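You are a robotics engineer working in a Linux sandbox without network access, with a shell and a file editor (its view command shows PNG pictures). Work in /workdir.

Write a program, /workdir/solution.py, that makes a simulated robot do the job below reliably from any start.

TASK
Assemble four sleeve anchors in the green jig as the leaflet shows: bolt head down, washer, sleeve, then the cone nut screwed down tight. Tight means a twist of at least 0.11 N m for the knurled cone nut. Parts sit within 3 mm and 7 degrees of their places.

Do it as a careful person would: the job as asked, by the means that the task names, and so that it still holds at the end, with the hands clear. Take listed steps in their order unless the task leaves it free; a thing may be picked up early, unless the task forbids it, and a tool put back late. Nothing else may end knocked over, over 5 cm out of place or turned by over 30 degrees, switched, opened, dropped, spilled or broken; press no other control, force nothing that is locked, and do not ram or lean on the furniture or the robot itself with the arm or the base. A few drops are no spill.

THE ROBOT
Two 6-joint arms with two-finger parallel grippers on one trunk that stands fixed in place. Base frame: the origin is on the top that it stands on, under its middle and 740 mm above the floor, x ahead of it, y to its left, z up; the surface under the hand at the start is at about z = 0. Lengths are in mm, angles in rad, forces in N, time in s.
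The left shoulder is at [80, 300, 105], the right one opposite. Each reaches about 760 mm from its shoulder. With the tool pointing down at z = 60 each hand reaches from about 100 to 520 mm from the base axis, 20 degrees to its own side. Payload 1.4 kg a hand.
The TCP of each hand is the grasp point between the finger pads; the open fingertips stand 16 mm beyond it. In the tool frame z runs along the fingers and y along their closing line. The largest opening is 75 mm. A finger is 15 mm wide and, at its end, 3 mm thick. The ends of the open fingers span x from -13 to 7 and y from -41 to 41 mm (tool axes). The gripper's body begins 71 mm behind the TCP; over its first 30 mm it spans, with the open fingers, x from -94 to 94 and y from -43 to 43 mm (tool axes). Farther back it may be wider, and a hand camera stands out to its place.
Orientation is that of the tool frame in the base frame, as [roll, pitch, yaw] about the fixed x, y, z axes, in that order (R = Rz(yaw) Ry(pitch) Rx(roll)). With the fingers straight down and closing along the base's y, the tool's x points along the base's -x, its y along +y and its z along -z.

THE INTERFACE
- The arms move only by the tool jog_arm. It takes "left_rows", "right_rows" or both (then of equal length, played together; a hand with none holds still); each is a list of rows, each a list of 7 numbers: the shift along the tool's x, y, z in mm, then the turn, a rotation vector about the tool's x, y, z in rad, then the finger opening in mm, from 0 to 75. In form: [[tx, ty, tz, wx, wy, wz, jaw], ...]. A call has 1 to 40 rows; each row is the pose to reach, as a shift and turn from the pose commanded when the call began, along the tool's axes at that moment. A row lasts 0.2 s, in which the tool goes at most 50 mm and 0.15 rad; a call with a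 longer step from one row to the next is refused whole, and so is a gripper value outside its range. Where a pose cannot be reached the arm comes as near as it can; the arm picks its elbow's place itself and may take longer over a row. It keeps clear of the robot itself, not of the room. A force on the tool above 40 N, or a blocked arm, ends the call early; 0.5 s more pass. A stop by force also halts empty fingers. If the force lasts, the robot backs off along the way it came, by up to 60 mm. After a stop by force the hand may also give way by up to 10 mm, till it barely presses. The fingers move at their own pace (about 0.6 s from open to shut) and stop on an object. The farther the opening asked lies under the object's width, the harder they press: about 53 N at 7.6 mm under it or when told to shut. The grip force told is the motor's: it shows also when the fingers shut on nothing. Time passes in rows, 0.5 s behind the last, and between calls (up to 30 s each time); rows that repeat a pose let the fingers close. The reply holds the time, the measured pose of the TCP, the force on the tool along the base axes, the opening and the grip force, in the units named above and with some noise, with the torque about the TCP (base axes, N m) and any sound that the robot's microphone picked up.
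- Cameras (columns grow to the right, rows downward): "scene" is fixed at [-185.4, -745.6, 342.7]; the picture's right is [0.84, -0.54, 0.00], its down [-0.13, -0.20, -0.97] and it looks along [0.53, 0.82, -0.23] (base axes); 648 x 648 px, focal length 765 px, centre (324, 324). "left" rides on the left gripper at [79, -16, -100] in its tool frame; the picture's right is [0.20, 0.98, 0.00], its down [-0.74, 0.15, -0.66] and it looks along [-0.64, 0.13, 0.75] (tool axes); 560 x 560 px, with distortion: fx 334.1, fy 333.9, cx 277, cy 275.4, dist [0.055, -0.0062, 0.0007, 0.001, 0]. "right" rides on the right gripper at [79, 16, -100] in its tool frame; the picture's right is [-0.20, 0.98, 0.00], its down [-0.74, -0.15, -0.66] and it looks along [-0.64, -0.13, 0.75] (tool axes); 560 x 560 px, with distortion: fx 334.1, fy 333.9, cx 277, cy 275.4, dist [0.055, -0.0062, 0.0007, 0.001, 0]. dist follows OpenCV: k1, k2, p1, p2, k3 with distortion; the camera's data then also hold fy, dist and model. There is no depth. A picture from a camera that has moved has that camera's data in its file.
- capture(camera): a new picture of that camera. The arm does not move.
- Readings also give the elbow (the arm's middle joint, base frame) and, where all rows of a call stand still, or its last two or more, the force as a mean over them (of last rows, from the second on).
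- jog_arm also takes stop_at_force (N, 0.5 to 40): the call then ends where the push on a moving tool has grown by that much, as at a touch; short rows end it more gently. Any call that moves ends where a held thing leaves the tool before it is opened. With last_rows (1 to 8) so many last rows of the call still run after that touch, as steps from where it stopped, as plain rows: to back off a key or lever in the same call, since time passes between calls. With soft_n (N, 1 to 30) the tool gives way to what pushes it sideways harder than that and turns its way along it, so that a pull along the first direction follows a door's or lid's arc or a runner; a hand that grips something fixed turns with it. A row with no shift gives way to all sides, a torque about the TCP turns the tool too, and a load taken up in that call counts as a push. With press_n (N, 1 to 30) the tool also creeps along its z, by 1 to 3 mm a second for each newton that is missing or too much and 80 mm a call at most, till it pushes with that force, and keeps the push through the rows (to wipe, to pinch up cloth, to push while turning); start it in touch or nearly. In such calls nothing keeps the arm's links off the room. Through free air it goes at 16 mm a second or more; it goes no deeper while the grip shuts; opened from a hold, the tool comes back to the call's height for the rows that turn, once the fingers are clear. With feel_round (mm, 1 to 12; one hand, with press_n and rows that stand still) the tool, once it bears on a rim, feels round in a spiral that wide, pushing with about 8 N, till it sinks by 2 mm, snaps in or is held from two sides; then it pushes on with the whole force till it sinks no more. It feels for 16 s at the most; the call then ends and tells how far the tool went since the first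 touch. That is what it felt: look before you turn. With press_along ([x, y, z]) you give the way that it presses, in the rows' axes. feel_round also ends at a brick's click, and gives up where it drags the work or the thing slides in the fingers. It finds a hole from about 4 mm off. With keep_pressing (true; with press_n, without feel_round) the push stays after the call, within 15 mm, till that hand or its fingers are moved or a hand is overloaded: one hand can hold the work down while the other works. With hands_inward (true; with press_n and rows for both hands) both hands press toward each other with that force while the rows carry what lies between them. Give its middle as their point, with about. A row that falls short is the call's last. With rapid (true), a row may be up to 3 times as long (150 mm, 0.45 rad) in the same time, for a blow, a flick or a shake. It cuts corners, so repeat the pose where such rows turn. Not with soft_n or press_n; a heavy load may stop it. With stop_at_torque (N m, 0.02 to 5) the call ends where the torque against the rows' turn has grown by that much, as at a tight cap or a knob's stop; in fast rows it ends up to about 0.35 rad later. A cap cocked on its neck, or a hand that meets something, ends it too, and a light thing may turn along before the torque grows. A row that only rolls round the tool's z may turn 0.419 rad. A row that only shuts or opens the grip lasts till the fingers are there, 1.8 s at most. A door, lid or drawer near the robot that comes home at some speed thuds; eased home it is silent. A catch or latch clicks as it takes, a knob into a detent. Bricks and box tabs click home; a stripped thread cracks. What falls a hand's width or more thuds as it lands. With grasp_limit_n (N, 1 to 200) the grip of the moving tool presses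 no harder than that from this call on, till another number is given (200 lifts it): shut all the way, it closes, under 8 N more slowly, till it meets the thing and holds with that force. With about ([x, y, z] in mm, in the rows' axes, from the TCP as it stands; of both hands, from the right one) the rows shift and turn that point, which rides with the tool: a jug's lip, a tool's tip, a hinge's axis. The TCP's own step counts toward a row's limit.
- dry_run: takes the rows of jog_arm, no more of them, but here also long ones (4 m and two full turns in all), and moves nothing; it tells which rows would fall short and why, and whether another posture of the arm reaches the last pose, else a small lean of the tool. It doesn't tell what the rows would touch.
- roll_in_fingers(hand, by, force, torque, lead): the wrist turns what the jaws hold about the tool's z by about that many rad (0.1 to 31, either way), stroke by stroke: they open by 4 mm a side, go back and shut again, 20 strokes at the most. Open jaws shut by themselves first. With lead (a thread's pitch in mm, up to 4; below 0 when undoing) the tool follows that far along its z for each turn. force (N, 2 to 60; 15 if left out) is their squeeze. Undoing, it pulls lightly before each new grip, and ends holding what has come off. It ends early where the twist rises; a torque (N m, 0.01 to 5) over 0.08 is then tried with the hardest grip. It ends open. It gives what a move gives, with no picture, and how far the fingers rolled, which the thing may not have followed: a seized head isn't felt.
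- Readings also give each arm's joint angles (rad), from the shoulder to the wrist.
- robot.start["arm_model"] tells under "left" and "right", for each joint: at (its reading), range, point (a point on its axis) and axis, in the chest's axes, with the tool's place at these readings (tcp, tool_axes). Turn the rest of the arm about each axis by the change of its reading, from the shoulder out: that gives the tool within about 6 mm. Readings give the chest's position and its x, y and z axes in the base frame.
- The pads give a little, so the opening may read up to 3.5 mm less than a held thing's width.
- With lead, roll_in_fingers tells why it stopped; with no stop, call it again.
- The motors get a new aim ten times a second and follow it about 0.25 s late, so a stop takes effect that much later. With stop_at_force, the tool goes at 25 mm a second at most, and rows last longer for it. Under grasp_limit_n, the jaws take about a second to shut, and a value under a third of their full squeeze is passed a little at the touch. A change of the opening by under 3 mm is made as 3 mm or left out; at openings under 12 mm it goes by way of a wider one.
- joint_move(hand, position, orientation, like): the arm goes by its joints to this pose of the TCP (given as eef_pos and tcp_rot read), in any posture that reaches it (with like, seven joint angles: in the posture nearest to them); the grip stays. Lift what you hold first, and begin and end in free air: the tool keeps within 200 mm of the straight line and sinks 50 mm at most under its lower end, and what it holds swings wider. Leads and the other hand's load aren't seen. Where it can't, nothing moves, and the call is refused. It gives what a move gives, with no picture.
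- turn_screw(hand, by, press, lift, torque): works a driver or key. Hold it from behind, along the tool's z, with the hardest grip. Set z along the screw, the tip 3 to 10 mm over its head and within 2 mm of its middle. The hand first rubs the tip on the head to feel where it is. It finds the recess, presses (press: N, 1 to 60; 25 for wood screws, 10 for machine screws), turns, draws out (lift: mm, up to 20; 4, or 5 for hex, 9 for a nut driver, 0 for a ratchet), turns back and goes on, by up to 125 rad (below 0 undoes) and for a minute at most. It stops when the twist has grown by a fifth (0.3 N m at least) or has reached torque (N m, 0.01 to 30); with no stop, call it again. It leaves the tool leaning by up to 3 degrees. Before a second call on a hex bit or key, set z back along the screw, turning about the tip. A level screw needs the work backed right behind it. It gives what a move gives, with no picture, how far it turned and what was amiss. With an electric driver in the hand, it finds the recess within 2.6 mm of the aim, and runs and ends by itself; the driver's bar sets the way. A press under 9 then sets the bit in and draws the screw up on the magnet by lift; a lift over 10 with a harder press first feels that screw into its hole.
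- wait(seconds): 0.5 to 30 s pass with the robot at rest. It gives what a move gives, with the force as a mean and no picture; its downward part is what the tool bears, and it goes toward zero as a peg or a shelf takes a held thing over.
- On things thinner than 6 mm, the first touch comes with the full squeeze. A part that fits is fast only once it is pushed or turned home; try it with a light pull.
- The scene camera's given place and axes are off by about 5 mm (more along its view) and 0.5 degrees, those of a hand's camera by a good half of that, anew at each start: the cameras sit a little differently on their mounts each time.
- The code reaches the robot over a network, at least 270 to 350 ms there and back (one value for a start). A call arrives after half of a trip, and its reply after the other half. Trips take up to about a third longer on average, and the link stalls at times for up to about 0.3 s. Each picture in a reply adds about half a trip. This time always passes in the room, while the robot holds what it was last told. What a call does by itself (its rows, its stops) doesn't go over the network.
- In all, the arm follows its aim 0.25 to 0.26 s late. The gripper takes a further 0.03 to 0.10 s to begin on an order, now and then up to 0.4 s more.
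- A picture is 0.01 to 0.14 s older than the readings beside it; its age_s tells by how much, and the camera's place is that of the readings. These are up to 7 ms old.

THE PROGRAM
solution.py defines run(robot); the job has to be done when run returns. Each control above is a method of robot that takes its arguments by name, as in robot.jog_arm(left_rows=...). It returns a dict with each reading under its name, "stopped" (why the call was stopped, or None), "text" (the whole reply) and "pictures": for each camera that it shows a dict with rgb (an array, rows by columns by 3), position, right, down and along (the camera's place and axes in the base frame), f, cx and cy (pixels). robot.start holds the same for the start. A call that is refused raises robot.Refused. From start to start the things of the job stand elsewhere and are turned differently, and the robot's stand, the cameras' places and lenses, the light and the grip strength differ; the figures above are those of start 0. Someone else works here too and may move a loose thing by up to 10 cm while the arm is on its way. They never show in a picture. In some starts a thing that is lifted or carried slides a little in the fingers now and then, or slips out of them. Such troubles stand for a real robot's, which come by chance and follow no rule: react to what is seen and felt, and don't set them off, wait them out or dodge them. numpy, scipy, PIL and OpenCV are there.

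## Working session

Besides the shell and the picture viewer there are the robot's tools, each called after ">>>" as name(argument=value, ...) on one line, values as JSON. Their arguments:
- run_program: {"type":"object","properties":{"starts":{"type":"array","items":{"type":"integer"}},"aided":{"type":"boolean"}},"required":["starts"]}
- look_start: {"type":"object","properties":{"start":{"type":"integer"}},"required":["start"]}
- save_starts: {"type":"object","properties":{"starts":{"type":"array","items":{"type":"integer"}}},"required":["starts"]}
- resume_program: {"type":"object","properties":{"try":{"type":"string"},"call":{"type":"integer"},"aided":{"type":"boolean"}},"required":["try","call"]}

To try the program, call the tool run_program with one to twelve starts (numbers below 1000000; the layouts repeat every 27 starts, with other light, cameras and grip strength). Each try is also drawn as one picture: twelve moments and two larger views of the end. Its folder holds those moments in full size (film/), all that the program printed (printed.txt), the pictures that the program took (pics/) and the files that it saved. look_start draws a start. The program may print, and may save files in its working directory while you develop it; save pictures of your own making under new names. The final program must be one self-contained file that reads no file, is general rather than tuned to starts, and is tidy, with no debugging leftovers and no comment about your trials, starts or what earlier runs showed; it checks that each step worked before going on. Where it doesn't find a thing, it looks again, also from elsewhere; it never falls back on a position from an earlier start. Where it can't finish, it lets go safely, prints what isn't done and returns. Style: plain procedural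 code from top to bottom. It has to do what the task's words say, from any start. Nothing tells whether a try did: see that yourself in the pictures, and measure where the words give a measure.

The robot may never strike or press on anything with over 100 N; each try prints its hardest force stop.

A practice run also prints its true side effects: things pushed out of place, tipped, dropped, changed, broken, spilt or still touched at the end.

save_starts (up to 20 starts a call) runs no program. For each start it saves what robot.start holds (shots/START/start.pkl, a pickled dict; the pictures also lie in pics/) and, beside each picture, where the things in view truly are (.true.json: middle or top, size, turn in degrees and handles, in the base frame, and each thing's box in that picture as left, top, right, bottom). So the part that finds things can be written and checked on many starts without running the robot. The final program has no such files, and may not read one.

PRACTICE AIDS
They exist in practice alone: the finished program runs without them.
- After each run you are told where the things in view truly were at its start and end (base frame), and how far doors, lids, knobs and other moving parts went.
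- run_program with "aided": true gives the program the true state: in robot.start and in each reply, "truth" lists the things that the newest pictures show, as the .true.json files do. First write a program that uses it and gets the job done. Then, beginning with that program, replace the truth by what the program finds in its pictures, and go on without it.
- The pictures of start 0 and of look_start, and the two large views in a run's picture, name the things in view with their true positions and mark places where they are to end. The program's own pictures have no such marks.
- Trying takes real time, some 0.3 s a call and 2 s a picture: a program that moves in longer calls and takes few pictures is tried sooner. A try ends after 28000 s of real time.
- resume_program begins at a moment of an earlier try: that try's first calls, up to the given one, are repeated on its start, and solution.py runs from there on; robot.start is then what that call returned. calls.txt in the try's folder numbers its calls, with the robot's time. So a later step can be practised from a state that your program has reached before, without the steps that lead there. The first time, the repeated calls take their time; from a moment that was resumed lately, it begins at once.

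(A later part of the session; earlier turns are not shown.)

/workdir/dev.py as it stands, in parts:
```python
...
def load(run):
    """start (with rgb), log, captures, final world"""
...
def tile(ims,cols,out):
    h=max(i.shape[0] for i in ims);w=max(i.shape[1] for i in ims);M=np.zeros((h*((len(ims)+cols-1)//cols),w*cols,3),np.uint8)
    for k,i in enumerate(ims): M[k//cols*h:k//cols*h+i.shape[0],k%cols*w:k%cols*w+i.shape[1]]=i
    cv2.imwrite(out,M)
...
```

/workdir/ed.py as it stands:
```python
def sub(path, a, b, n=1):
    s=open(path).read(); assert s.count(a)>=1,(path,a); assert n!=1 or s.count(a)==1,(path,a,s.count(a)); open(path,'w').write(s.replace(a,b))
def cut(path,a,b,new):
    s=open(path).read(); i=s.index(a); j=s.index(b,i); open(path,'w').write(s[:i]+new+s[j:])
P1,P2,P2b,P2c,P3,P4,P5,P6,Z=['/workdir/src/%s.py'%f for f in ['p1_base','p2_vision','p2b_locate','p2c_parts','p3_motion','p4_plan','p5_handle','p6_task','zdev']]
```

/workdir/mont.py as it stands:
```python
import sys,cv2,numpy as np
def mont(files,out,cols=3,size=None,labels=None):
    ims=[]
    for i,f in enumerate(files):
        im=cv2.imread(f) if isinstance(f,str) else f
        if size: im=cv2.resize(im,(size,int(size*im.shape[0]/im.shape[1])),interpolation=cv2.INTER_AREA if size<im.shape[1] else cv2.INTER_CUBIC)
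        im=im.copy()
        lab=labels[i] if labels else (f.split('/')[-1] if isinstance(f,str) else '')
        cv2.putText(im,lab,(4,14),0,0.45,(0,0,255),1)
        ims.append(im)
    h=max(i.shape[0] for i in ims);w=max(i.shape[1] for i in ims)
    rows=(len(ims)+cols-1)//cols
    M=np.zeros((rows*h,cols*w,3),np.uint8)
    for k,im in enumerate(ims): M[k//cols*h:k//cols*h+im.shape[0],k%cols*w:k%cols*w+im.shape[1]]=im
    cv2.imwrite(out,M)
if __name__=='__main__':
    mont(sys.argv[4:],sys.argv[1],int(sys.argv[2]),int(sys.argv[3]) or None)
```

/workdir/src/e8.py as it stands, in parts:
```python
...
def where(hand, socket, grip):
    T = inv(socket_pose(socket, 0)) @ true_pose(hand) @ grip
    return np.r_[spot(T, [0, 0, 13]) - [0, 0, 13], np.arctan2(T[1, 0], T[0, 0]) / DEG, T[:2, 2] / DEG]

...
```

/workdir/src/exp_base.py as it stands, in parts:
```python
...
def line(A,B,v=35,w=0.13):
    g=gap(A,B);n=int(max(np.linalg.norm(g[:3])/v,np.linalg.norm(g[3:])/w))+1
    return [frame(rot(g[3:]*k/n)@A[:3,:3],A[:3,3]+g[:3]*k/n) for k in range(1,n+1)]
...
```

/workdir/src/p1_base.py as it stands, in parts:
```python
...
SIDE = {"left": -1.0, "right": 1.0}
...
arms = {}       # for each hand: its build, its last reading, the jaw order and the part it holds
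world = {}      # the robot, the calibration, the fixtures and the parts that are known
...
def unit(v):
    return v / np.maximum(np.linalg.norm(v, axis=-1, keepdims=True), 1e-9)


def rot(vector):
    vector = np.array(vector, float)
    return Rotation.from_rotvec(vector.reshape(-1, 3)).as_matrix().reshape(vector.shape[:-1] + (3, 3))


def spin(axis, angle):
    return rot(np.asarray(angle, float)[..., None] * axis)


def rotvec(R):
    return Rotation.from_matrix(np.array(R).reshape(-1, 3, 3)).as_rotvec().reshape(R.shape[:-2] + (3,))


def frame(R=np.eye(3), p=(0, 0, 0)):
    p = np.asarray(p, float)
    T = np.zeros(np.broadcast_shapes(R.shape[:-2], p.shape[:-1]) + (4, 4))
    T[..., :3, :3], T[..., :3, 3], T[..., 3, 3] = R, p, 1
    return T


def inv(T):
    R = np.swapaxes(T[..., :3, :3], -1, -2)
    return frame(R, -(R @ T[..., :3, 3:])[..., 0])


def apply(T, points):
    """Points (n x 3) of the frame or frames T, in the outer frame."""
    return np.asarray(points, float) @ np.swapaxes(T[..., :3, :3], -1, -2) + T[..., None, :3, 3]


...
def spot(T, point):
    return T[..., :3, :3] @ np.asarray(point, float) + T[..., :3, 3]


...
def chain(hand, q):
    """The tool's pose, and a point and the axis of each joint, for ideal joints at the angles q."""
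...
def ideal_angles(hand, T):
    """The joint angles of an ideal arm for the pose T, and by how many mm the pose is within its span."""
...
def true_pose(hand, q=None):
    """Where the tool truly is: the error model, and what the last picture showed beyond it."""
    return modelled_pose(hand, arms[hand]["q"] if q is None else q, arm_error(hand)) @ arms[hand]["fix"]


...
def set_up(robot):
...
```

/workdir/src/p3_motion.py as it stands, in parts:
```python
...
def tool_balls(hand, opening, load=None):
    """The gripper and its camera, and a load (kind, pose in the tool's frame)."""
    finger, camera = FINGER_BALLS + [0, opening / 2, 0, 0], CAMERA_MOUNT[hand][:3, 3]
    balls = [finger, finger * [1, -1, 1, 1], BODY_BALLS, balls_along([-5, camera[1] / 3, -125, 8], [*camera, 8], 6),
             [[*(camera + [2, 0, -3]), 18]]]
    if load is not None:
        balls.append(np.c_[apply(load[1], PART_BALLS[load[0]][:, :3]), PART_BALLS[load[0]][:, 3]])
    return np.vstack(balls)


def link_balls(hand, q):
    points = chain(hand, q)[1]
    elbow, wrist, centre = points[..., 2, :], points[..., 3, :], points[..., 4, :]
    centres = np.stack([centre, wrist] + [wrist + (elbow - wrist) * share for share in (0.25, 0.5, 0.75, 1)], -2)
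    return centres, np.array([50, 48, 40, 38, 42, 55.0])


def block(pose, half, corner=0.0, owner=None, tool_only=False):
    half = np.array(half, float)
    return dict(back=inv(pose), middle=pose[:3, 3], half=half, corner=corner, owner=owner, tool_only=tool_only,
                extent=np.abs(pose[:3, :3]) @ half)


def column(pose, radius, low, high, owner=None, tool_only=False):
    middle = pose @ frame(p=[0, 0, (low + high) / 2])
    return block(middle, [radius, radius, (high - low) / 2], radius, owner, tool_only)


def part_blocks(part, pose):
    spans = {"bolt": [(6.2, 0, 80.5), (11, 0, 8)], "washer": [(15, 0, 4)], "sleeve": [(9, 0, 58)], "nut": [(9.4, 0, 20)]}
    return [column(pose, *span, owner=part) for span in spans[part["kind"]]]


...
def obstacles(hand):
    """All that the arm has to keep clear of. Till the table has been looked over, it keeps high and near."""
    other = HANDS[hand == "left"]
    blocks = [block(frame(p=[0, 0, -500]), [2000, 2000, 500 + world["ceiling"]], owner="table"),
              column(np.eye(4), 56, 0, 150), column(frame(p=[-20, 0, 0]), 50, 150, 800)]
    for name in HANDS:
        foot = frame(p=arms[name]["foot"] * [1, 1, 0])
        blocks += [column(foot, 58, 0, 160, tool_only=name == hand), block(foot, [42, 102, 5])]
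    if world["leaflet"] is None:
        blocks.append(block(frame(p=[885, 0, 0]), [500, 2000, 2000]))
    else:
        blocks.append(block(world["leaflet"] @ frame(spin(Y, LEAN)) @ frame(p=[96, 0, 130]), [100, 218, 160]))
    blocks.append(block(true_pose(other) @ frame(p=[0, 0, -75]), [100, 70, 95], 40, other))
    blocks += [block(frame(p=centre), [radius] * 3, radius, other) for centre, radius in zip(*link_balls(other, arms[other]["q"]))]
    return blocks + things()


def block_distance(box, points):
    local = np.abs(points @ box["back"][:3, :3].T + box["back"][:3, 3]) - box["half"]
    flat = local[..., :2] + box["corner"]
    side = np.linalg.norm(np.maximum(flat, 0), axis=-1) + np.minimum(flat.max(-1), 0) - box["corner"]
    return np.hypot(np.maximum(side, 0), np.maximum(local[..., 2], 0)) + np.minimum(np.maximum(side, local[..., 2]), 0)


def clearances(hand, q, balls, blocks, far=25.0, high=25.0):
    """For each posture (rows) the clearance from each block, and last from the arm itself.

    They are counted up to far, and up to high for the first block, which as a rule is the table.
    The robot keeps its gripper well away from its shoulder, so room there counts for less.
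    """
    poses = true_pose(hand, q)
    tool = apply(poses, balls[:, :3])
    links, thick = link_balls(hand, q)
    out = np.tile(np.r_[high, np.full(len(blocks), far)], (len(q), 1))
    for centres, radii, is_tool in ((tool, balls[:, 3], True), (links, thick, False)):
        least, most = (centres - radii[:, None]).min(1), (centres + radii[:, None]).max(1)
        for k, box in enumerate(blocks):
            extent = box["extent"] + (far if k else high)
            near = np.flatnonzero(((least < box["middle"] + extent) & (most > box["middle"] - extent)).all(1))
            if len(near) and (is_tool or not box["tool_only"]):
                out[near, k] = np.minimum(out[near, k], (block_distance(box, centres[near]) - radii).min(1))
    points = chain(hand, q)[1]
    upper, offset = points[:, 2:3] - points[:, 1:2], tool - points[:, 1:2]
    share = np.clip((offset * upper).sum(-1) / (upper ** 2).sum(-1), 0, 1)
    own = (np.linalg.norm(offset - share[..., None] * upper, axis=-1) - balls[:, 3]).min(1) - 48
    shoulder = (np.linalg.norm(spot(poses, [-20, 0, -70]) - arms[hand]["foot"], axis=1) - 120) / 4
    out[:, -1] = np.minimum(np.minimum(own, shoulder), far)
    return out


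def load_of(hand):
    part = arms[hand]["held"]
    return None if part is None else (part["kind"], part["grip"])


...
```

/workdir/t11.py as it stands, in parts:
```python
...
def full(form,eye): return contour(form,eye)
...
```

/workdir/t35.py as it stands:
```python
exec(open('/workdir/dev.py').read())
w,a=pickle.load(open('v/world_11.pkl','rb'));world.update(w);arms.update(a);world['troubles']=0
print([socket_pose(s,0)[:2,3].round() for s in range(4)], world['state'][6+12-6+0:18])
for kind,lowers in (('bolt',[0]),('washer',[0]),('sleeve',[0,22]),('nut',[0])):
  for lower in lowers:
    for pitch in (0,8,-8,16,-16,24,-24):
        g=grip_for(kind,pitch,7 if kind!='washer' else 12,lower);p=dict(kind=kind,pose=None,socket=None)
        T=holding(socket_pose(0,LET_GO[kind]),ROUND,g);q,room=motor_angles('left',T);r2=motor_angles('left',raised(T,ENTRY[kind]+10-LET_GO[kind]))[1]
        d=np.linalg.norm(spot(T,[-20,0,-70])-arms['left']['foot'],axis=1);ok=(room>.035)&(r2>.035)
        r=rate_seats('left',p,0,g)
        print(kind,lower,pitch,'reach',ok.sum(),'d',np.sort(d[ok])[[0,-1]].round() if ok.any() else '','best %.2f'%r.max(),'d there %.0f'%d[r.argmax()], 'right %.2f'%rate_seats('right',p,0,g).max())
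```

```bash
cd /workdir && python - <<'EOF'
import json,glob,numpy as np
for s in range(27):
    J=None
    for f in glob.glob(f'shots/{s}/**/*.true.json',recursive=True)+glob.glob(f'shots/{s+27}/**/*.true.json',recursive=True):
        d=json.load(open(f));d=d if isinstance(d,list) else d.get('things',d.get('truth',list(d.values())[0]))
        for t in d:
            if t['name']=='anchor jig': J=t
    if J:
        a=np.radians(J['yaw']);c=np.array(J['centre'][:2]);S=[c+x*np.array([np.cos(a),np.sin(a)]) for x in (-75,75)]
        print(s,c.round(),round(J['yaw']),'trunk %.0f'%min(np.linalg.norm(p) for p in S),'foot %.0f'%min(np.linalg.norm(p-[60,300]) for p in S),'far %.0f'%max(np.linalg.norm(p-[60,300]) for p in S))
    else: print(s,None)
EOF
ls shots/3 shots/3/pics; python mont.py v/a.png 3 540 shots/3/pics/*scene.png shots/1/pics/*scene.png shots/2/pics/*scene.png
```

```text
0 [191.  95.] 173 trunk 156 foot 204 far 297
1 [217. 129.] -115 trunk 195 foot 215 far 270
2 [210.  82.] 28 trunk 151 foot 267 far 283
3 [176.  -1.] -172 trunk 102 foot 314 far 347
4 [257. 157.] 41 trunk 228 foot 238 far 270
5 [265.  60.] 38 trunk 206 foot 321 far 328
6 [247. 140.] -80 trunk 268 foot 194 far 308
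7 [241. 161.] 2 trunk 229 foot 177 far 290
8 [235. 225.] -90 trunk 279 foot 175 far 230
9 [200.  56.] -172 trunk 134 foot 263 far 317
10 [236. 163.] -172 trunk 222 foot 179 far 280
11 [192. 191.] 109 trunk 248 foot 114 far 238
12 [193.  25.] 177 trunk 122 foot 277 far 348
13 [258. 102.] 145 trunk 244 foot 207 far 354
14 [229. 133.] 88 trunk 234 foot 195 far 294
15 [230. -12.] 150 trunk 167 foot 294 far 421
16 [201. 158.] -155 trunk 183 foot 188 far 236
17 [214. 136.] -49 trunk 253 foot 150 far 300
18 [194. 117.] -114 trunk 171 foot 200 far 272
19 [227. 179.] 165 trunk 252 foot 139 far 278
20 [268.  83.] -122 trunk 229 foot 291 far 327
21 [255.  93.] 4 trunk 200 foot 244 far 337
22 [260. 146.] 49 trunk 229 foot 259 far 268
23 [250. 119.] 15 trunk 204 foot 232 far 308
24 [220. 137.] 104 trunk 247 foot 168 far 296
25 [196. 105.] -9 trunk 169 foot 193 far 295
26 [267. 126.] -107 trunk 251 foot 251 far 308
shots/3:
pics
start.pkl

shots/3/pics:
000_left.json
000_left.png
000_left.true.json
000_right.json
000_right.png
000_right.true.json
000_scene.json
000_scene.png
000_scene.true.json
```

View /workdir/v/a.png

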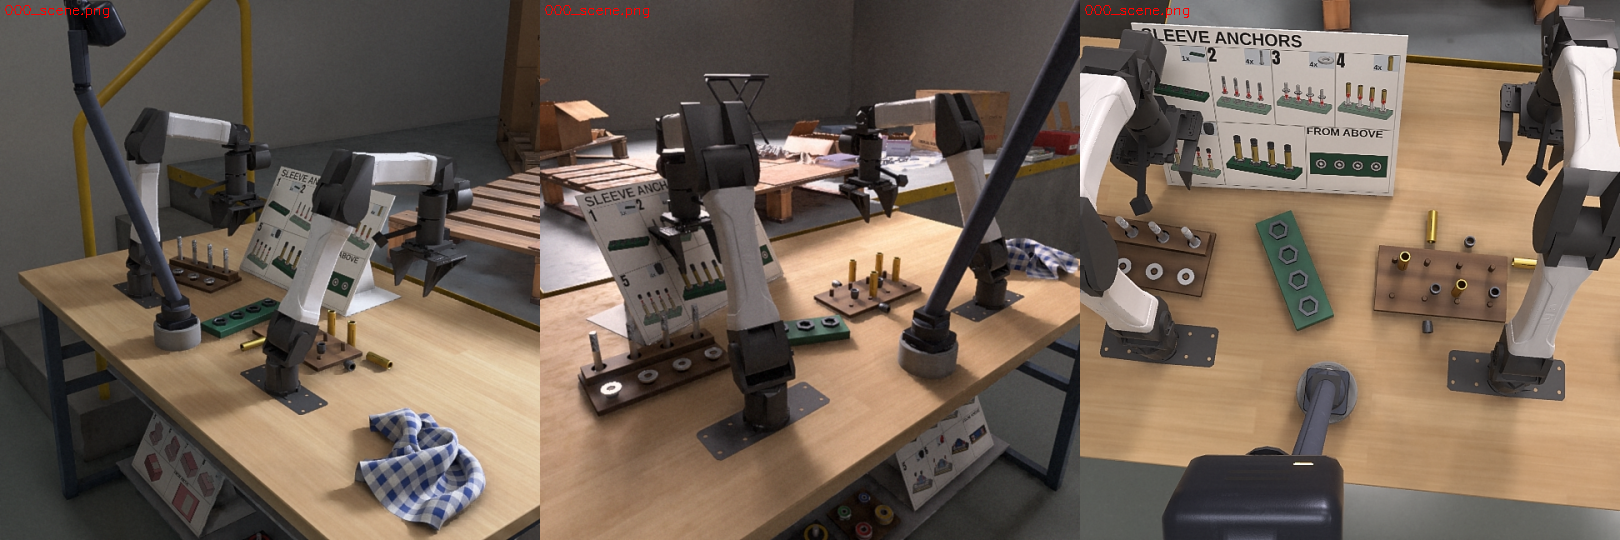

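```bash
cd /workdir && cat > src/e10.py <<'EOF'

def run(robot):
    import pickle
    set_up(robot)
    world["ceiling"] = 0.0
    rng, out = np.random.default_rng(int(robot.start["left_eef_pos"][0] * 10)), []
    for hand, centre, count in (("left", [60, 300], 330), ("left", [0, 0], 130), ("right", [60, -300], 60), ("right", [0, 0], 40)):
        lim, done = arms[hand]["range"], 0
        while done < count:
            R = rot(rng.normal(size=3) * [1, 1, 0] * rng.choice([0.08, 0.25, 0.45])) @ spin(Z, rng.uniform(-np.pi, np.pi)) @ spin(Y, np.pi)
            az = rng.uniform(-1.5, 1.5) if centre[1] else rng.uniform(-0.9, 1.3) * -SIDE[hand]
            z = rng.choice([rng.uniform(10, 60), rng.uniform(50, 140)])
            r = np.linspace(235, 70, 30) - 25 * (centre[1] == 0)
            P = np.c_[centre[0] + r * np.cos(az), centre[1] + r * np.sin(az), np.full(30, z)]
            q, room = ideal_angles(hand, frame(R, P))
            ok = (room > 10) & (q > lim[:, 0] + .02).all(1) & (q < lim[:, 1] - .02).all(1) & (np.abs(q - q[15]).max(1) < 2)
            if not ok[8:21].all():
                continue
            a = 8
            while a > 0 and ok[a - 1]: a -= 1
            b = 21
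            while b < 30 and ok[b]: b += 1
            q = q[a:b]
            high = np.clip(q[0] + [0, 0.1, -0.35, 0.2, 0, 0], lim[:, 0] + .03, lim[:, 1] - .03)
            path = np.vstack([np.linspace(arms[hand]["q"], high, 39 - len(q))[1:], (high + q[0]) / 2, q])
            steps = inv(arms[hand]["aim"]) @ chain(hand, path)[0]
            rows = np.c_[steps[:, :3, 3], rotvec(steps[:, :3, :3]), np.full(len(path), 30.0)]
            done += 1
            try:
                out.append((hand, path, robot.dry_run(**{hand + "_rows": rows.tolist()})["text"], len(path) - len(q), centre))
            except robot.Refused as e:
                out.append((hand, path, "REFUSED " + str(e), 0, centre))
    pickle.dump((out, {k: v for k, v in world.items() if k != "robot"}, arms), open("probe.pkl", "wb"))
EOF
cat src/p1_base.py src/e10.py > solution.py
```

```text
(no output)
```

>>> run_program(starts=[4,1], aided=true)

```text
start 4: the program ran to its end; ended at 193 s after 560 calls; force stops 0; side effects: none; picture: runs/016_start4/film.png
truly, at the start (base frame, mm): anchor jig middle [257.0, 157.0, 14.0], turned 41.0 degrees; hex bolt middle [269.0, 490.0, 52.0], turned -73.0 degrees; broad washer middle [208.0, 470.0, 23.0], turned -73.0 degrees; anchor sleeve middle [297.0, -140.0, 41.0], turned -16.0 degrees; hex bolt middle [286.0, 435.0, 52.0], turned -73.0 degrees; broad washer middle [225.0, 416.0, 23.0], turned -73.0 degrees; anchor sleeve middle [358.0, -205.0, 9.0], turned 90.0 degrees; hex bolt middle [303.0, 381.0, 52.0], turned -73.0 degrees; broad washer middle [242.0, 362.0, 23.0], turned -73.0 degrees; anchor sleeve middle [266.0, -87.0, 41.0], turned 107.0 degrees; hex bolt middle [320.0, 326.0, 52.0], turned -73.0 degrees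; broad washer middle [259.0, 307.0, 23.0], turned -73.0 degrees; anchor sleeve middle [346.0, -271.0, 9.0], turned -136.0 degrees; knurled cone nut middle [228.0, -44.0, 22.0], turned -90.0 degrees; knurled cone nut middle [339.0, -153.0, 10.0], turned 150.0 degrees; knurled cone nut middle [315.0, -79.0, 22.0], turned -139.0 degrees
truly, at the end (base frame, mm): anchor jig middle [257.0, 157.0, 14.0], turned 41.0 degrees; hex bolt middle [269.0, 490.0, 52.0], turned -73.0 degrees; broad washer middle [208.0, 470.0, 23.0], turned -73.0 degrees; anchor sleeve middle [297.0, -140.0, 41.0], turned -16.0 degrees; hex bolt middle [286.0, 435.0, 52.0], turned -73.0 degrees; broad washer middle [225.0, 416.0, 23.0], turned -73.0 degrees; anchor sleeve middle [358.0, -205.0, 9.0], turned 90.0 degrees; hex bolt middle [303.0, 381.0, 52.0], turned -73.0 degrees; broad washer middle [242.0, 362.0, 23.0], turned -73.0 degrees; anchor sleeve middle [266.0, -87.0, 41.0], turned 107.0 degrees; hex bolt middle [320.0, 326.0, 52.0], turned -73.0 degrees; broad washer middle [259.0, 307.0, 23.0], turned -73.0 degrees; anchor sleeve middle [346.0, -271.0, 9.0], turned -136.0 degrees; knurled cone nut middle [228.0, -44.0, 22.0], turned -90.0 degrees; knurled cone nut middle [339.0, -153.0, 10.0], turned 150.0 degrees; knurled cone nut middle [315.0, -79.0, 22.0], turned -139.0 degrees

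start 1: the program ran to its end; ended at 201 s after 560 calls; force stops 0; side effects: none; picture: runs/016_start1/film.png
truly, at the start (base frame, mm): anchor jig middle [217.0, 129.0, 14.0], turned -115.0 degrees; hex bolt middle [304.0, 459.0, 52.0], turned -93.0 degrees; broad washer middle [240.0, 462.0, 23.0], turned -93.0 degrees; anchor sleeve middle [308.0, -209.0, 41.0], turned 62.0 degrees; hex bolt middle [301.0, 402.0, 52.0], turned -93.0 degrees; broad washer middle [237.0, 405.0, 23.0], turned -93.0 degrees; anchor sleeve middle [336.0, -147.0, 29.0], turned -107.0 degrees; hex bolt middle [298.0, 345.0, 52.0], turned -93.0 degrees; broad washer middle [234.0, 348.0, 23.0], turned -93.0 degrees; anchor sleeve middle [259.0, -216.0, 41.0], turned -31.0 degrees; hex bolt middle [296.0, 288.0, 52.0], turned -93.0 degrees; broad washer middle [232.0, 291.0, 23.0], turned -93.0 degrees; anchor sleeve middle [233.0, -110.0, 41.0], turned -147.0 degrees; knurled cone nut middle [251.0, -71.0, 22.0], turned -19.0 degrees; knurled cone nut middle [180.0, -90.0, 9.0], turned -87.0 degrees; knurled cone nut middle [259.0, -157.0, 22.0], turned -173.0 degrees
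truly, at the end (base frame, mm): anchor jig middle [217.0, 129.0, 14.0], turned -115.0 degrees; hex bolt middle [304.0, 459.0, 52.0], turned -93.0 degrees; broad washer middle [240.0, 462.0, 23.0], turned -93.0 degrees; anchor sleeve middle [308.0, -209.0, 41.0], turned 62.0 degrees; hex bolt middle [301.0, 402.0, 52.0], turned -93.0 degrees; broad washer middle [237.0, 405.0, 23.0], turned -93.0 degrees; anchor sleeve middle [336.0, -147.0, 29.0], turned -107.0 degrees; hex bolt middle [298.0, 345.0, 52.0], turned -93.0 degrees; broad washer middle [234.0, 348.0, 23.0], turned -93.0 degrees; anchor sleeve middle [259.0, -216.0, 41.0], turned -31.0 degrees; hex bolt middle [296.0, 288.0, 52.0], turned -93.0 degrees; broad washer middle [232.0, 291.0, 23.0], turned -93.0 degrees; anchor sleeve middle [233.0, -110.0, 41.0], turned -147.0 degrees; knurled cone nut middle [251.0, -71.0, 22.0], turned -19.0 degrees; knurled cone nut middle [180.0, -90.0, 9.0], turned -87.0 degrees; knurled cone nut middle [259.0, -157.0, 22.0], turned -173.0 degrees
```

```bash
cd /workdir && export OMP_NUM_THREADS=1; cat > t36.py <<'EOF'
exec(open('dev.py').read())
import re,collections
D=[];C=collections.Counter()
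for run in ('016_start4','016_start1'):
    out,w,a=pickle.load(open(f'runs/{run}/probe.pkl','rb'));world.update(w);arms.update(a)
    for h,p,t,n,c in out:
        m=re.search(r'\(row (\d+): ([^;]*);',t)
        k=len(p) if 'every row' in t else int(m[1])-1 if m else None
        why='ok' if 'every row' in t else m[2] if m else t[:60]
        C[(c[1]!=0,why,k is not None and k>n)]+=1
        if k is None or k<=n or (why!='ok' and 'body' not in why): continue
        T,P,A=chain(h,p[n:k+1]);M=np.diag([1,-SIDE[h],1,1])
        D.append(dict(T=M@T@M,P=P*[1,-SIDE[h],1],q=p[n:k+1],bad=why!='ok',foot=c[1]!=0,hand=h))
print(C);print([t for h,p,t,n,c in out if 'body' in t][0][:700])
pickle.dump(D,open('v/body2.pkl','wb'))
im=np.full((1000,1500,3),255,np.uint8)
for row,foot in enumerate((True,False)):
    for d in D:
        if d['foot']==foot and d['bad']:
            l=spot(inv(d['T'][-1]),[60,300,105] if foot else [0,0,80])
            for j,(a,b) in enumerate(((0,1),(0,2),(1,2))): cv2.circle(im,(int(250+500*j+l[a]*1.2),int(250+500*row+l[b]*1.2)),2,(0,0,255) if d['hand']=='left' else (255,0,0),-1)
    for j in range(3):
        for g in range(-200,201,50): cv2.line(im,(250+500*j+int(g*1.2),500*row+10),(250+500*j+int(g*1.2),500*row+490),(0,0,0) if g==0 else (200,200,200));cv2.line(im,(500*j+10,250+500*row+int(g*1.2)),(500*j+490,250+500*row+int(g*1.2)),(0,0,0) if g==0 else (200,200,200))
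cv2.imwrite('v/a.png',im)
EOF
python t36.py
```

```text
Counter({(True, "the arm would meet the robot's body", True): 690, (False, "the arm would meet the robot's body", True): 214, (False, "the arm would meet the robot's body", False): 51, (True, 'ok', True): 47, (False, 'the arm would meet the other arm', False): 25, (True, "the arm would meet the robot's body", False): 20, (True, 'joint 6 at its end (1 is at the shoulder)', False): 20, (False, 'ok', True): 19, (False, 'joint 4 at its end (1 is at the shoulder)', False): 18, (False, 'joint 6 at its end (1 is at the shoulder)', False): 10, (False, 'joint 4, 6 at its end (1 is at the shoulder)', False): 3, (True, 'joint 4 at its end (1 is at the shoulder)', False): 2, (True, 'joint 4, 6 at its end (1 is at the shoulder)', False): 1})
left hand would fall short: row 29, 30, 31, 32, 33, 34, 35, 36, 37, 38, 39 (row 29: the arm would meet the robot's body; short by 3.0 mm and 0.0 rad; no clear posture reaches the last pose from here)
```

View /workdir/v/a.png

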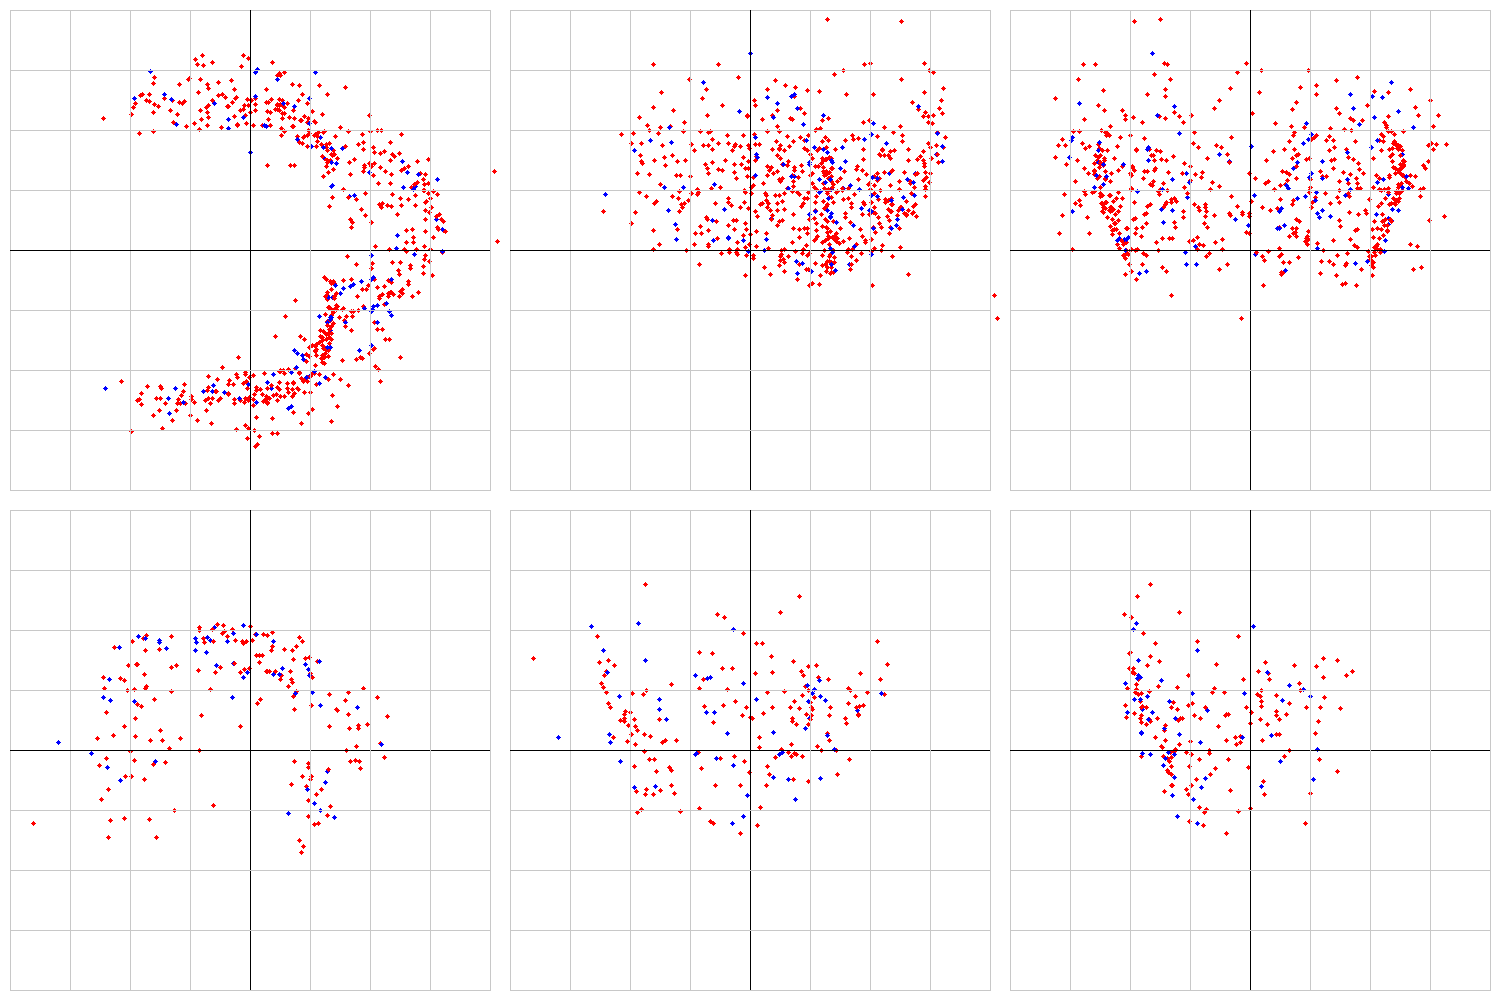

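```bash
cd /workdir && export OMP_NUM_THREADS=1; cat > t37.py <<'EOF'
exec(open('dev.py').read())
from scipy.optimize import least_squares
out,w,a=pickle.load(open(f'runs/016_start4/probe.pkl','rb'));world.update(w);arms.update(a)
D=pickle.load(open('v/body2.pkl','rb'));foot=sys.argv[1]=='foot'
B=[d for d in D if d['bad'] and d['foot']==foot];OK=[d for d in D if not d['bad'] and d['foot']==foot]
T=np.array([frame(d['T'][-1,:3,:3],(d['T'][-1,:3,3]+d['T'][-2,:3,3])/2-(d['T'][-1,:3,3]-d['T'][-2,:3,3])*.1) for d in B]+[d['T'][-1] for d in OK]);P=np.array([d['P'][-1] for d in B+OK]);bad=np.arange(len(T))<len(B)
def seg(p,a,b):
    d=b-a;s=np.clip(((p-a)*d).sum(-1)/(d*d).sum(-1),0,1);return np.linalg.norm(p-a-s[...,None]*d,axis=-1)
def bodyballs(x):
    if foot:
        sh,el=P[:,1],P[:,2];f=P[:,0]*[1,1,0]
        C=[f+Z*x[0],f+Z*x[1],sh]+[sh+(el-sh)*s for s in (.2,.4,.6,.8)]
        return np.stack(C,1),np.r_[x[2],x[3],x[4],x[5],x[6],x[6],x[6]]
    C=[[0,0,x[0]],[0,0,x[1]]]+[[x[5]*s,0,x[1]+x[6]*s] for s in (.25,.5,.75,1,1.25,1.5)]
    return np.tile(C,(len(T),1,1)),np.r_[x[2],x[3],np.full(6,x[4])]
def boxd(L,lo,hi):
    e=np.maximum(lo-L,L-hi);return np.linalg.norm(np.maximum(e,0),axis=-1)+np.minimum(e.max(-1),0)
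def dist(x,parts=False):
    C,r=bodyballs(x);L=np.einsum('nij,nki->nkj',T[:,:3,:3],C-T[:,None,:3,3]);y=x[7:]
    ds=[boxd(L,np.array([y[0],-y[1],y[2]]),np.array([y[3],y[1],y[4]])),boxd(L,np.array([y[5],-y[6],-60]),np.array([y[7],y[6],y[8]])),np.linalg.norm(L-y[9:12],axis=-1)-y[12],seg(L,np.array([-44,0,-100.]),np.array([-44,0,-170.]))-y[13]]
    ds=np.stack(ds,1)-r
    return ds if parts else ds.min((1,2))
tool=[-95,70,-90,10,-60,-20,45,7,15,79,-16,-100,25,35]
x0=np.r_[[25,70,50,50,55,45,40] if foot else [20,70,50,40,20,-80,200],tool].astype(float)
def res(x):
    d=dist(x);return np.r_[np.where(bad,d,np.minimum(d,0)),(x-x0)*.15]
r=least_squares(res,x0,loss='soft_l1',f_scale=3,diff_step=1e-3);print(r.x.round());d=dist(r.x)
print(np.percentile(d[bad],[0,1,5,25,50,75,95,99,100]).round(1),np.sort(d[~bad])[:5])
ds=dist(r.x,True)[bad];print(np.bincount(ds.reshape(len(ds),-1).argmin(1),minlength=ds[0].size).reshape(ds[0].shape))
# the present model
q=np.array([ideal_angles('left',t)[0] for t in T]);world['state'][:48]=0;world['ceiling']=0.
c=clearances('left',q,tool_balls('left',30),obstacles('left')[:5],150.,150.)
print('present',np.percentile(c[bad][:,1:].min(1),[0,1,5,25,50,75,95,99,100]).round(1))
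EOF
python t37.py foot; python t37.py mast
```

```text
[  40.   58.   48.   46.   46.   47.   40.  -84.   66.  -76.    8.  -55.  -30.   44.    7.   15.   79.  -18. -120.   21.   36.]
[-17.1  -9.2  -6.1  -2.7  -0.3   3.5  29.6  45.5  68.2] [-8.79 -6.64 -3.53 -2.5  -2.27]
[[  5   0 337   6   0   0   0]
 [ 11   1 105   0   0   0   0]
 [  0   0  54 132  33   2   0]
 [  0   0   4   0   0   0   0]]
present [-27.1 -19.6 -15.5  -3.6   2.3   4.6  10.3  13.5  24. ]
[ 30.  87.  49.  27.  18. -67. 195. -96.  67. -66.   8. -55. -24.  46.  10.   8.  78. -17. -99.  20.  36.]
[-18.4  -9.   -6.1  -1.7  -0.    1.8   6.1  17.   49.3] [-3.11 -2.24  0.09  1.43  4.05]
[[29 27 19 18  0  0  0  0]
 [69 22  2  0  0  0  0  0]
 [ 0  5 16  6  0  0  0  0]
 [ 0  0  0  1  0  0  0  0]]
present [-70.1 -63.3 -44.5 -30.6 -20.8  -9.1   7.2  14.3  16.4]
```

```bash
cd /workdir && export OMP_NUM_THREADS=1; cat >> t37.py <<'EOF'
np.set_printoptions(precision=0)
for k in np.argsort(-d*bad)[:45:2]:
    print('%.0f'%d[k],T[k,:3,3],'z',T[k,:3,2]*100,'x',T[k,:3,0]*100,'q',q[k]*100,'sh in tool',spot(inv(T[k]),P[k,1]),'cam',spot(T[k],[79,-16,-100]),c[k,1:].round())
EOF
python t37.py foot | tail -23
```

```text
68 [95. 87. 56.] z [-21.  36. -91.] x [18. 93. 32.] q [137.  36. 182. 137. 143. -37.] sh in tool [190. -61.  32.] cam [115. 126. 177.] [ -4.  43. 108. 109.  35.]
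55 [ 72. 453.  50.] z [ 36. -43. -83.] x [ 79. -33.  51.] q [-190.   22.  215.  133.  137.   71.] sh in tool [ 57. 134.   6.] cam [107. 483. 170.] [150. 150.  73.  47.  18.]
48 [172. 143.  15.] z [ 26.  -7. -96.] x [93. 27. 24.] q [ 140.  -37.  264.   75.  182. -149.] sh in tool [ -43. -146. -125.] cam [215. 187. 128.] [58. 78. 70. 45. 14.]
46 [110. 168.  51.] z [-27.  29. -92.] x [37. 91. 18.] q [123.   4. 219. 128. 142. -72.] sh in tool [ 97. -91.  -6.] cam [151. 216. 163.] [39. 67. 49. 43. 15.]
45 [ 96. 431.  59.] z [-10. -13. -99.] x [ 29. -95.  10.] q [-137.  -19.  230.  119.  165.   50.] sh in tool [102.  68. -27.] cam [144. 374. 164.] [150. 150.  37.  47.  11.]
43 [219. 171.  50.] z [ 67.   2. -75.] x [73. 21. 65.] q [ 146.  -38.  274.   71.  230. -149.] sh in tool [ -55. -126. -143.] cam [207. 202. 174.] [70. 86. 54. 27. 12.]
42 [ 90. 179.  20.] z [-87.  -2. -48.] x [ -2. 100.  -2.] q [  74.   46.  223.  136.   92. -115.] sh in tool [106. -82. -31.] cam [168. 261.  81.] [ 97. 136.  41.  12.  14.]
40 [100. 442.  60.] z [ -9. -28. -95.] x [-99.   9.   7.] q [-108.  -10.  224.  130.  152. -117.] sh in tool [  22. -134.   -5.] cam [ 30. 462. 165.] [150. 150.  69.  50.  14.]
39 [102. 153.  35.] z [-35.  25. -91.] x [ 94.  11. -33.] q [ 128.   -9.  231.  128.  131. -184.] sh in tool [ -42. -143.  -20.] cam [210. 152. 104.] [39. 62. 71. 32. 13.]
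38 [134. 400.  35.] z [-36.   8. -93.] x [-13. -99.  -3.] q [-75. -16. 239. 113. 188.  73.] sh in tool [ 91.  72. -50.] cam [175. 313. 119.] [150. 150.  40.  25.   8.]
37 [ 87. 433.  76.] z [ 20.  -2. -98.] x [ 49. -86.  12.] q [-173.  -33.  233.  120.  138.   37.] sh in tool [ 87.  78. -32.] cam [119. 376. 185.] [150. 146.  29.  58.   9.]
35 [ 81. 434.  57.] z [   7.   -7. -100.] x [ 44. -90.   9.] q [-162.  -28.  235.  114.  151.   40.] sh in tool [ 97.  69. -41.] cam [123. 378. 165.] [150. 150.  24.  43.  10.]
34 [180. 156.  62.] z [ 73.  -5. -68.] x [61. 48. 62.] q [175. -23. 263.  86. 238. -85.] sh in tool [  11. -129. -125.] cam [151. 213. 173.] [40. 44. 50. 50. 10.]
33 [ 74. 492.  33.] z [  6.  48. -88.] x [-97.  23.   6.] q [-115.  -80.  280.   66.  171. -143.] sh in tool [ -31. -115. -147.] cam [-13. 450. 118.] [110.  41.  34.  54.   9.]
33 [122. 414.  55.] z [   0.   -4. -100.] x [ 18. -98.   4.] q [-125.  -35.  240.  113.  156.   49.] sh in tool [ 86.  72. -46.] cam [152. 343. 158.] [150. 136.  25.  37.   8.]
32 [102. 453.  11.] z [   0.   -5. -100.] x [-96.  27.  -1.] q [-106.  -29.  253.   93.  155. -133.] sh in tool [  -7. -143.  -88.] cam [ 21. 463. 111.] [150. 150.  60.  30.  11.]
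31 [156. 412.  15.] z [ 19.   1. -98.] x [ 11. -99.   1.] q [-120.  -36.  258.   84.  140.   49.] sh in tool [  84.   80. -107.] cam [161. 333. 116.] [150. 133.  30.  34.   9.]
30 [119. 152.  16.] z [-16.  -7. -99.] x [-90. -41.  17.] q [ 76. -26. 254.  93. 141. 118.] sh in tool [  0. 141. -89.] cam [ 70. 112. 128.] [57. 76. 57. 30. 11.]
29 [125. 215.  82.] z [ -9.  52. -85.] x [-67.  59.  44.] q [106.   5. 217. 145. 174.  31.] sh in tool [88.  8. 21.] cam [ 70. 200. 197.] [102. 116.  40.  59.  10.]
28 [189. 189.  41.] z [ 55.  21. -80.] x [59. 58. 56.] q [151. -15. 257.  94. 217. -86.] sh in tool [  13. -134. -104.] cam [171. 226. 162.] [40. 47. 53. 39. 10.]
27 [ 94. 443.  57.] z [  0. -16. -99.] x [ 99. -15.   3.] q [-163.  -29.  236.  123.  158.  137.] sh in tool [-16. 133. -27.] cam [174. 464. 156.] [150. 150.  57.  47.  10.]
27 [116. 430.  57.] z [   3.   -5. -100.] x [ 52. -85.   6.] q [-141.  -32.  237.  113.  154.   71.] sh in tool [ 69. 103. -43.] cam [168. 377. 161.] [150. 144.  52.  41.  10.]
26 [122. 192.  48.] z [-64. -26. -72.] x [-76.  11.  64.] q [ 33.  18. 235. 125. 110.  16.] sh in tool [ 80.  86. -40.] cam [128. 212. 175.] [149. 150.  38.  29.   9.]
```

```bash
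cd /workdir && export OMP_NUM_THREADS=1; cat > t38.py <<'EOF'
exec(open('dev.py').read())
from scipy.optimize import least_squares
out,w,a=pickle.load(open(f'runs/016_start4/probe.pkl','rb'));world.update(w);arms.update(a)
D=pickle.load(open('v/body2.pkl','rb'))
def sets(foot):
    B=[d for d in D if d['bad'] and d['foot']==foot];OK=[d for d in D if not d['bad'] and d['foot']==foot]
    T=np.array([frame(d['T'][-1,:3,:3],d['T'][-1,:3,3]*.4+d['T'][-2,:3,3]*.6) for d in B]+[d['T'][-1] for d in OK]);P=np.array([d['P'][-1] for d in B+OK]);return T,P,np.arange(len(T))<len(B)
def seg(p,a,b):
    d=b-a;s=np.clip(((p-a)*d).sum(-1)/(d*d).sum(-1),0,1);return np.linalg.norm(p-a-s[...,None]*d,axis=-1)
def boxd(L,lo,hi):
    e=np.maximum(lo-L,L-hi);return np.linalg.norm(np.maximum(e,0),axis=-1)+np.minimum(e.max(-1),0)
T,P,bad=sets(True)
def dist(x,parts=False):
    balls=np.vstack([tool_balls('left',x[0]),[[x[11],x[12],x[13],x[14]]]]);W=apply(T,balls[:,:3]);sh,el=P[:,1:2],P[:,2:3]
    ax=np.cross(Z,unit((P[:,1]-P[:,0])*[1,1,0]))[:,None]
    ds=[boxd(W-[60,300,0],np.array([-x[1],-x[2],-50]),np.array([x[1],x[2],x[3]]))-x[15],seg(W,np.array([60,300,0.]),np.array([60,300,x[4]]))-x[5],seg(W,sh-ax*x[6],sh+ax*x[6])-x[7],seg(W,sh,sh+(el-sh)*x[10]/264)-x[8],seg(W,sh,el)-x[9]]
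    ds=np.stack(ds,1)-balls[:,3]
    return ds.min(2) if parts else ds.min((1,2))
x0=np.array([70,40,100,60,70,50,10,45,45,35,60,79,-16,-110,22,3.])
def res(x):
    d=dist(x);return np.r_[np.where(bad,d,np.minimum(d,0)),(x-x0)*.15]
r=least_squares(res,x0,loss='soft_l1',f_scale=3,diff_step=1e-3);print(r.x.round());d=dist(r.x)
print(np.percentile(d[bad],[0,1,5,25,50,75,95,99,100]).round(1),np.sort(d[~bad])[:5]);print(np.bincount(dist(r.x,True)[bad].argmin(1)))
q=np.array([ideal_angles('left',t)[0] for t in T]);np.set_printoptions(precision=0)
for k in np.argsort(-d*bad)[:24:2]:
    print('%.0f'%d[k],T[k,:3,3],'z',T[k,:3,2]*100,'x',T[k,:3,0]*100,'q',q[k]*100,'cam',spot(T[k],[79,-16,-100]),'centre',P[k,4],'elbow',P[k,2])
EOF
python t38.py
```

```text
[  76.   39.  103.   57.   70.   48.    0.   48.   39.   33.   57.   79.  -20. -110.   19.   -0.]
[-11.2  -9.1  -6.4  -2.9  -0.2   3.    8.5  12.6  74.4] [-10.27  -6.48  -4.43  -3.64  -0.61]
[174   4 424  65  23]
74 [95. 87. 56.] z [-21.  36. -91.] x [18. 93. 32.] q [137.  36. 182. 137. 143. -37.] cam [115. 126. 177.] centre [122. -10. 193.] elbow [ 82. 192. 353.]
14 [148. 212.  20.] z [   3.   -4. -100.] x [-93. -37.  -2.] q [ 48. -49. 261.  97. 155.  86.] cam [ 77. 173. 119.] centre [181. 238. 187.] elbow [-36. 349. 336.]
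13 [201. 289.  41.] z [ 26. -24. -93.] x [ -8. -97.  23.] q [-62. -59. 266.  99. 122.  92.] cam [184. 236. 157.] centre [158. 371. 186.] elbow [-44. 224. 324.]
13 [171. 276.  13.] z [  -7.   -6. -100.] x [-60. -79.   9.] q [-14. -37. 260.  99. 152.  78.] cam [143. 209. 119.] centre [205. 321. 175.] elbow [-17. 289. 350.]
12 [190. 290.  29.] z [ 12.  -4. -99.] x [-43. -90.  -1.] q [-28. -55. 261.  98. 150.  85.] cam [158. 216. 129.] centre [186. 337. 194.] elbow [-56. 266. 329.]
12 [156. 220.  24.] z [  -1.   -4. -100.] x [-88. -47.   3.] q [ 37. -44. 258. 100. 153.  86.] cam [ 95. 173. 127.] centre [194. 250. 189.] elbow [-31. 334. 342.]
11 [189. 315.  16.] z [  4.  55. -83.] x [ -2. -83. -55.] q [ 31. -44. 262. 112. 214. 190.] cam [200. 193.  56.] centre [180. 259. 179.] elbow [-31. 330. 342.]
11 [175. 331.  12.] z [ -5.  12. -99.] x [-14. -98. -11.] q [-41. -46. 262.  98. 170. 102.] cam [184. 240. 102.] centre [185. 355. 182.] elbow [-33. 259. 339.]
10 [110. 168.  51.] z [-27.  29. -92.] x [37. 91. 18.] q [123.   4. 219. 128. 142. -72.] cam [151. 216. 163.] centre [137.  83. 196.] elbow [ 69. 274. 369.]
10 [211. 274.  86.] z [ 45. -27. -85.] x [ -0. -95.  30.] q [-67. -80. 262. 112. 106. 102.] cam [180. 228. 202.] centre [133. 362. 215.] elbow [-71. 190. 288.]
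10 [ 79. 160.  49.] z [-22. -11. -97.] x [ 50.  84. -21.] q [136. -43. 245. 106. 133. -76.] cam [128. 246. 131.] centre [ 93. 145. 219.] elbow [ 41. 391. 344.]
9 [169. 371.  18.] z [ 13.  -7. -99.] x [-48.  87. -12.] q [ -38.  -63.  267.  101.  146. -143.] cam [104. 438. 106.] centre [166. 342. 188.] elbow [-70. 249. 315.]
```

```bash
cd /workdir && export OMP_NUM_THREADS=1; python - <<'EOF'
from ed import *
cut(P3,'def block(','def column','''def block(pose, half, corner=0.0, owner=None):
    half = np.array(half, float)
    return dict(back=inv(pose), middle=pose[:3, 3], half=half, corner=corner, owner=owner, extent=np.abs(pose[:3, :3]) @ half)


''')
cut(P3,'def column','def part_blocks','''def column(pose, radius, low, high, owner=None):
    return block(pose @ frame(p=[0, 0, (low + high) / 2]), [radius, radius, (high - low) / 2], radius, owner)


MAST = [column(np.eye(4), 50, 0, 55), column(np.eye(4), 32, 55, 112), column(frame(spin(Y, -0.33), 87 * Z), 20, 0, 700)]


''')
cut(P3,'''    blocks = [block(frame(p=[0, 0, -500])''','''    if world["leaflet"] is None:''','''    blocks = [block(frame(p=[0, 0, -500]), [2000, 2000, 500 + world["ceiling"]], owner="table"), *MAST,
              column(frame(p=arms[other]["foot"] * [1, 1, 0]), 58, 0, 160)]
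    blocks += [block(frame(p=arm["foot"] * [1, 1, 0]), [42, 102, 5]) for arm in arms.values()]
''')
cut(P3,'def clearances','def load_of','''def own_clearance(hand, q, far):
    """How far the gripper is from the robot itself. The robot reckons with wide open fingers and with its readings."""
    poses, points, _ = chain(hand, q)
    foot, balls, out = arms[hand]["foot"], tool_balls(hand, 75), np.full(len(q), far)
    places = spot(poses, [-20, 0, -60])
    near = (np.linalg.norm(places - foot, axis=1) < 215 + far) | (np.hypot(*places.T[:2]) < 180 + far)
    if near.any():
        tool, shoulder, upper = apply(poses[near], balls[:, :3]), points[near, 1:2], points[near, 2:3] - points[near, 1:2]
        share = np.clip(((tool - shoulder) * upper).sum(-1) / (upper ** 2).sum(-1), 0, 1)
        room = [np.linalg.norm(tool - shoulder - share[..., None] * upper, axis=-1) - np.interp(share, [0, 0.3], [48, 36])]
        room += [block_distance(box, tool) for box in MAST + [block(frame(p=foot * [1, 1, 0]), [40, 103, 57])]]
        out[near] = np.minimum((np.min(room, 0) - balls[:, 3]).min(1) - 3, far)
    return out


def clearances(hand, q, balls, blocks, far=25.0, high=25.0):
    """For each posture (rows) the clearance from each block, and last from the robot itself.

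    They are counted up to far, and up to high for the first block, which as a rule is the table.
    """
    out = np.tile(np.r_[high, np.full(len(blocks), far)], (len(q), 1))
    for centres, radii in ((apply(true_pose(hand, q), balls[:, :3]), balls[:, 3]), link_balls(hand, q)):
        least, most = (centres - radii[:, None]).min(1), (centres + radii[:, None]).max(1)
        for k, box in enumerate(blocks):
            extent = box["extent"] + (far if k else high)
            near = np.flatnonzero(((least < box["middle"] + extent) & (most > box["middle"] - extent)).all(1))
            if len(near):
                out[near, k] = np.minimum(out[near, k], (block_distance(box, centres[near]) - radii).min(1))
    out[:, -1] = own_clearance(hand, q, far)
    return out


''')
sub(P3,"[[*(camera + [2, 0, -3]), 18]]]","[[*(camera + [2, 0, -3]), 18], [*(camera * [1, 1.2, 1.1]), 19]]]")
EOF
cat > t39.py <<'EOF'
exec(open('dev.py').read())
out,w,a=pickle.load(open(f'runs/016_start4/probe.pkl','rb'));world.update(w);arms.update(a);world['state'][:48]=0
D=pickle.load(open('v/body2.pkl','rb'))
for foot in (True,False):
    B=[d for d in D if d['bad'] and d['foot']==foot];c=[]
    for d in B:
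        q=d['q'][-1:]*.4+d['q'][-2:-1]*.6;x=clearances(d['hand'],q,tool_balls(d['hand'],30),obstacles(d['hand'])[:7],25.)[0];c.append([x[-1],x[1:].min()])
    print(np.percentile(c,[0,1,5,25,50,75,90,95,99,100],axis=0).T.round(1))
good,bad=pickle.load(open('v/body.pkl','rb'))
print(np.sort([clearances(h,q[None],tool_balls(h,30),obstacles(h),25.)[0].min() for h,q,_ in bad])[-12:].round())
EOF
python t39.py; python t35.py | grep -v "best -9" | cut -c1-80; python t19.py 11
```

```text
[[-14.8 -13.2  -9.9  -6.2  -3.4  -0.2   3.    5.7   9.5  11.1]
 [-14.8 -13.2  -9.9  -6.2  -3.4  -0.2   3.    5.7   9.5  11.1]]
[[-19.2 -12.6 -10.4  -6.5  -3.5  -0.8   1.3   2.1   8.4  20.5]
 [-19.2 -14.4 -10.7  -6.9  -4.   -0.8   1.1   1.9   4.6  20.5]]
[ 0.  1.  1.  3.  3.  4.  9. 11. 25. 25. 25. 25.]
[array([168., 261.]), array([183., 213.]), array([199., 166.]), array([214., 118
bolt 0 0 reach 23 d [124. 147.] best 1.87 d there 146 right -9.00
bolt 0 8 reach 21 d [129. 138.] best 1.98 d there 137 right -9.00
bolt 0 -8 reach 25 d [116. 156.] best 1.70 d there 155 right -9.00
bolt 0 16 reach 18 d [129. 130.] best 1.98 d there 129 right -9.00
bolt 0 -16 reach 25 d [112. 163.] best 1.14 d there 154 right -9.00
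bolt 0 24 reach 16 d [119. 128.] best 1.98 d there 120 right -9.00
bolt 0 -24 reach 10 d [116. 148.] best 0.81 d there 148 right -9.00
washer 0 0 reach 18 d [119. 136.] best 1.70 d there 134 right -9.00
washer 0 8 reach 17 d [119. 125.] best 1.72 d there 124 right -9.00
washer 0 -8 reach 17 d [124. 147.] best 1.36 d there 144 right -9.00
washer 0 16 reach 16 d [114. 116.] best 0.86 d there 114 right -9.00
sleeve 0 16 reach 8 d [125. 125.] best 1.62 d there 125 right -9.00
sleeve 0 24 reach 9 d [114. 118.] best 1.62 d there 116 right -9.00
sleeve 22 0 reach 9 d [133. 138.] best 1.33 d there 136 right -9.00
sleeve 22 8 reach 13 d [123. 128.] best 1.68 d there 127 right -9.00
sleeve 22 16 reach 13 d [117. 118.] best 1.20 d there 117 right -9.00
nut 0 0 reach 15 d [148. 158.] best 1.61 d there 155 right -9.00
nut 0 8 reach 16 d [144. 150.] best 1.73 d there 149 right -9.00
nut 0 16 reach 15 d [141. 142.] best 1.62 d there 142 right -9.00
nut 0 24 reach 13 d [132. 138.] best 1.45 d there 136 right -9.00
11 sleeve l16(1.6) l16(1.8) l24(1.7) Lr-56(1.8)[370,-10]>l8(1.8) 3s
11 nut l8(1.4)Sl1.0 l8(1.9)Sl4.5 Ll-56(1.6)[300,150]>l0(1.9)Sl4.4 Lr68(1.3)[370,-20]>l8(1.8)Sl4.3 5s
```

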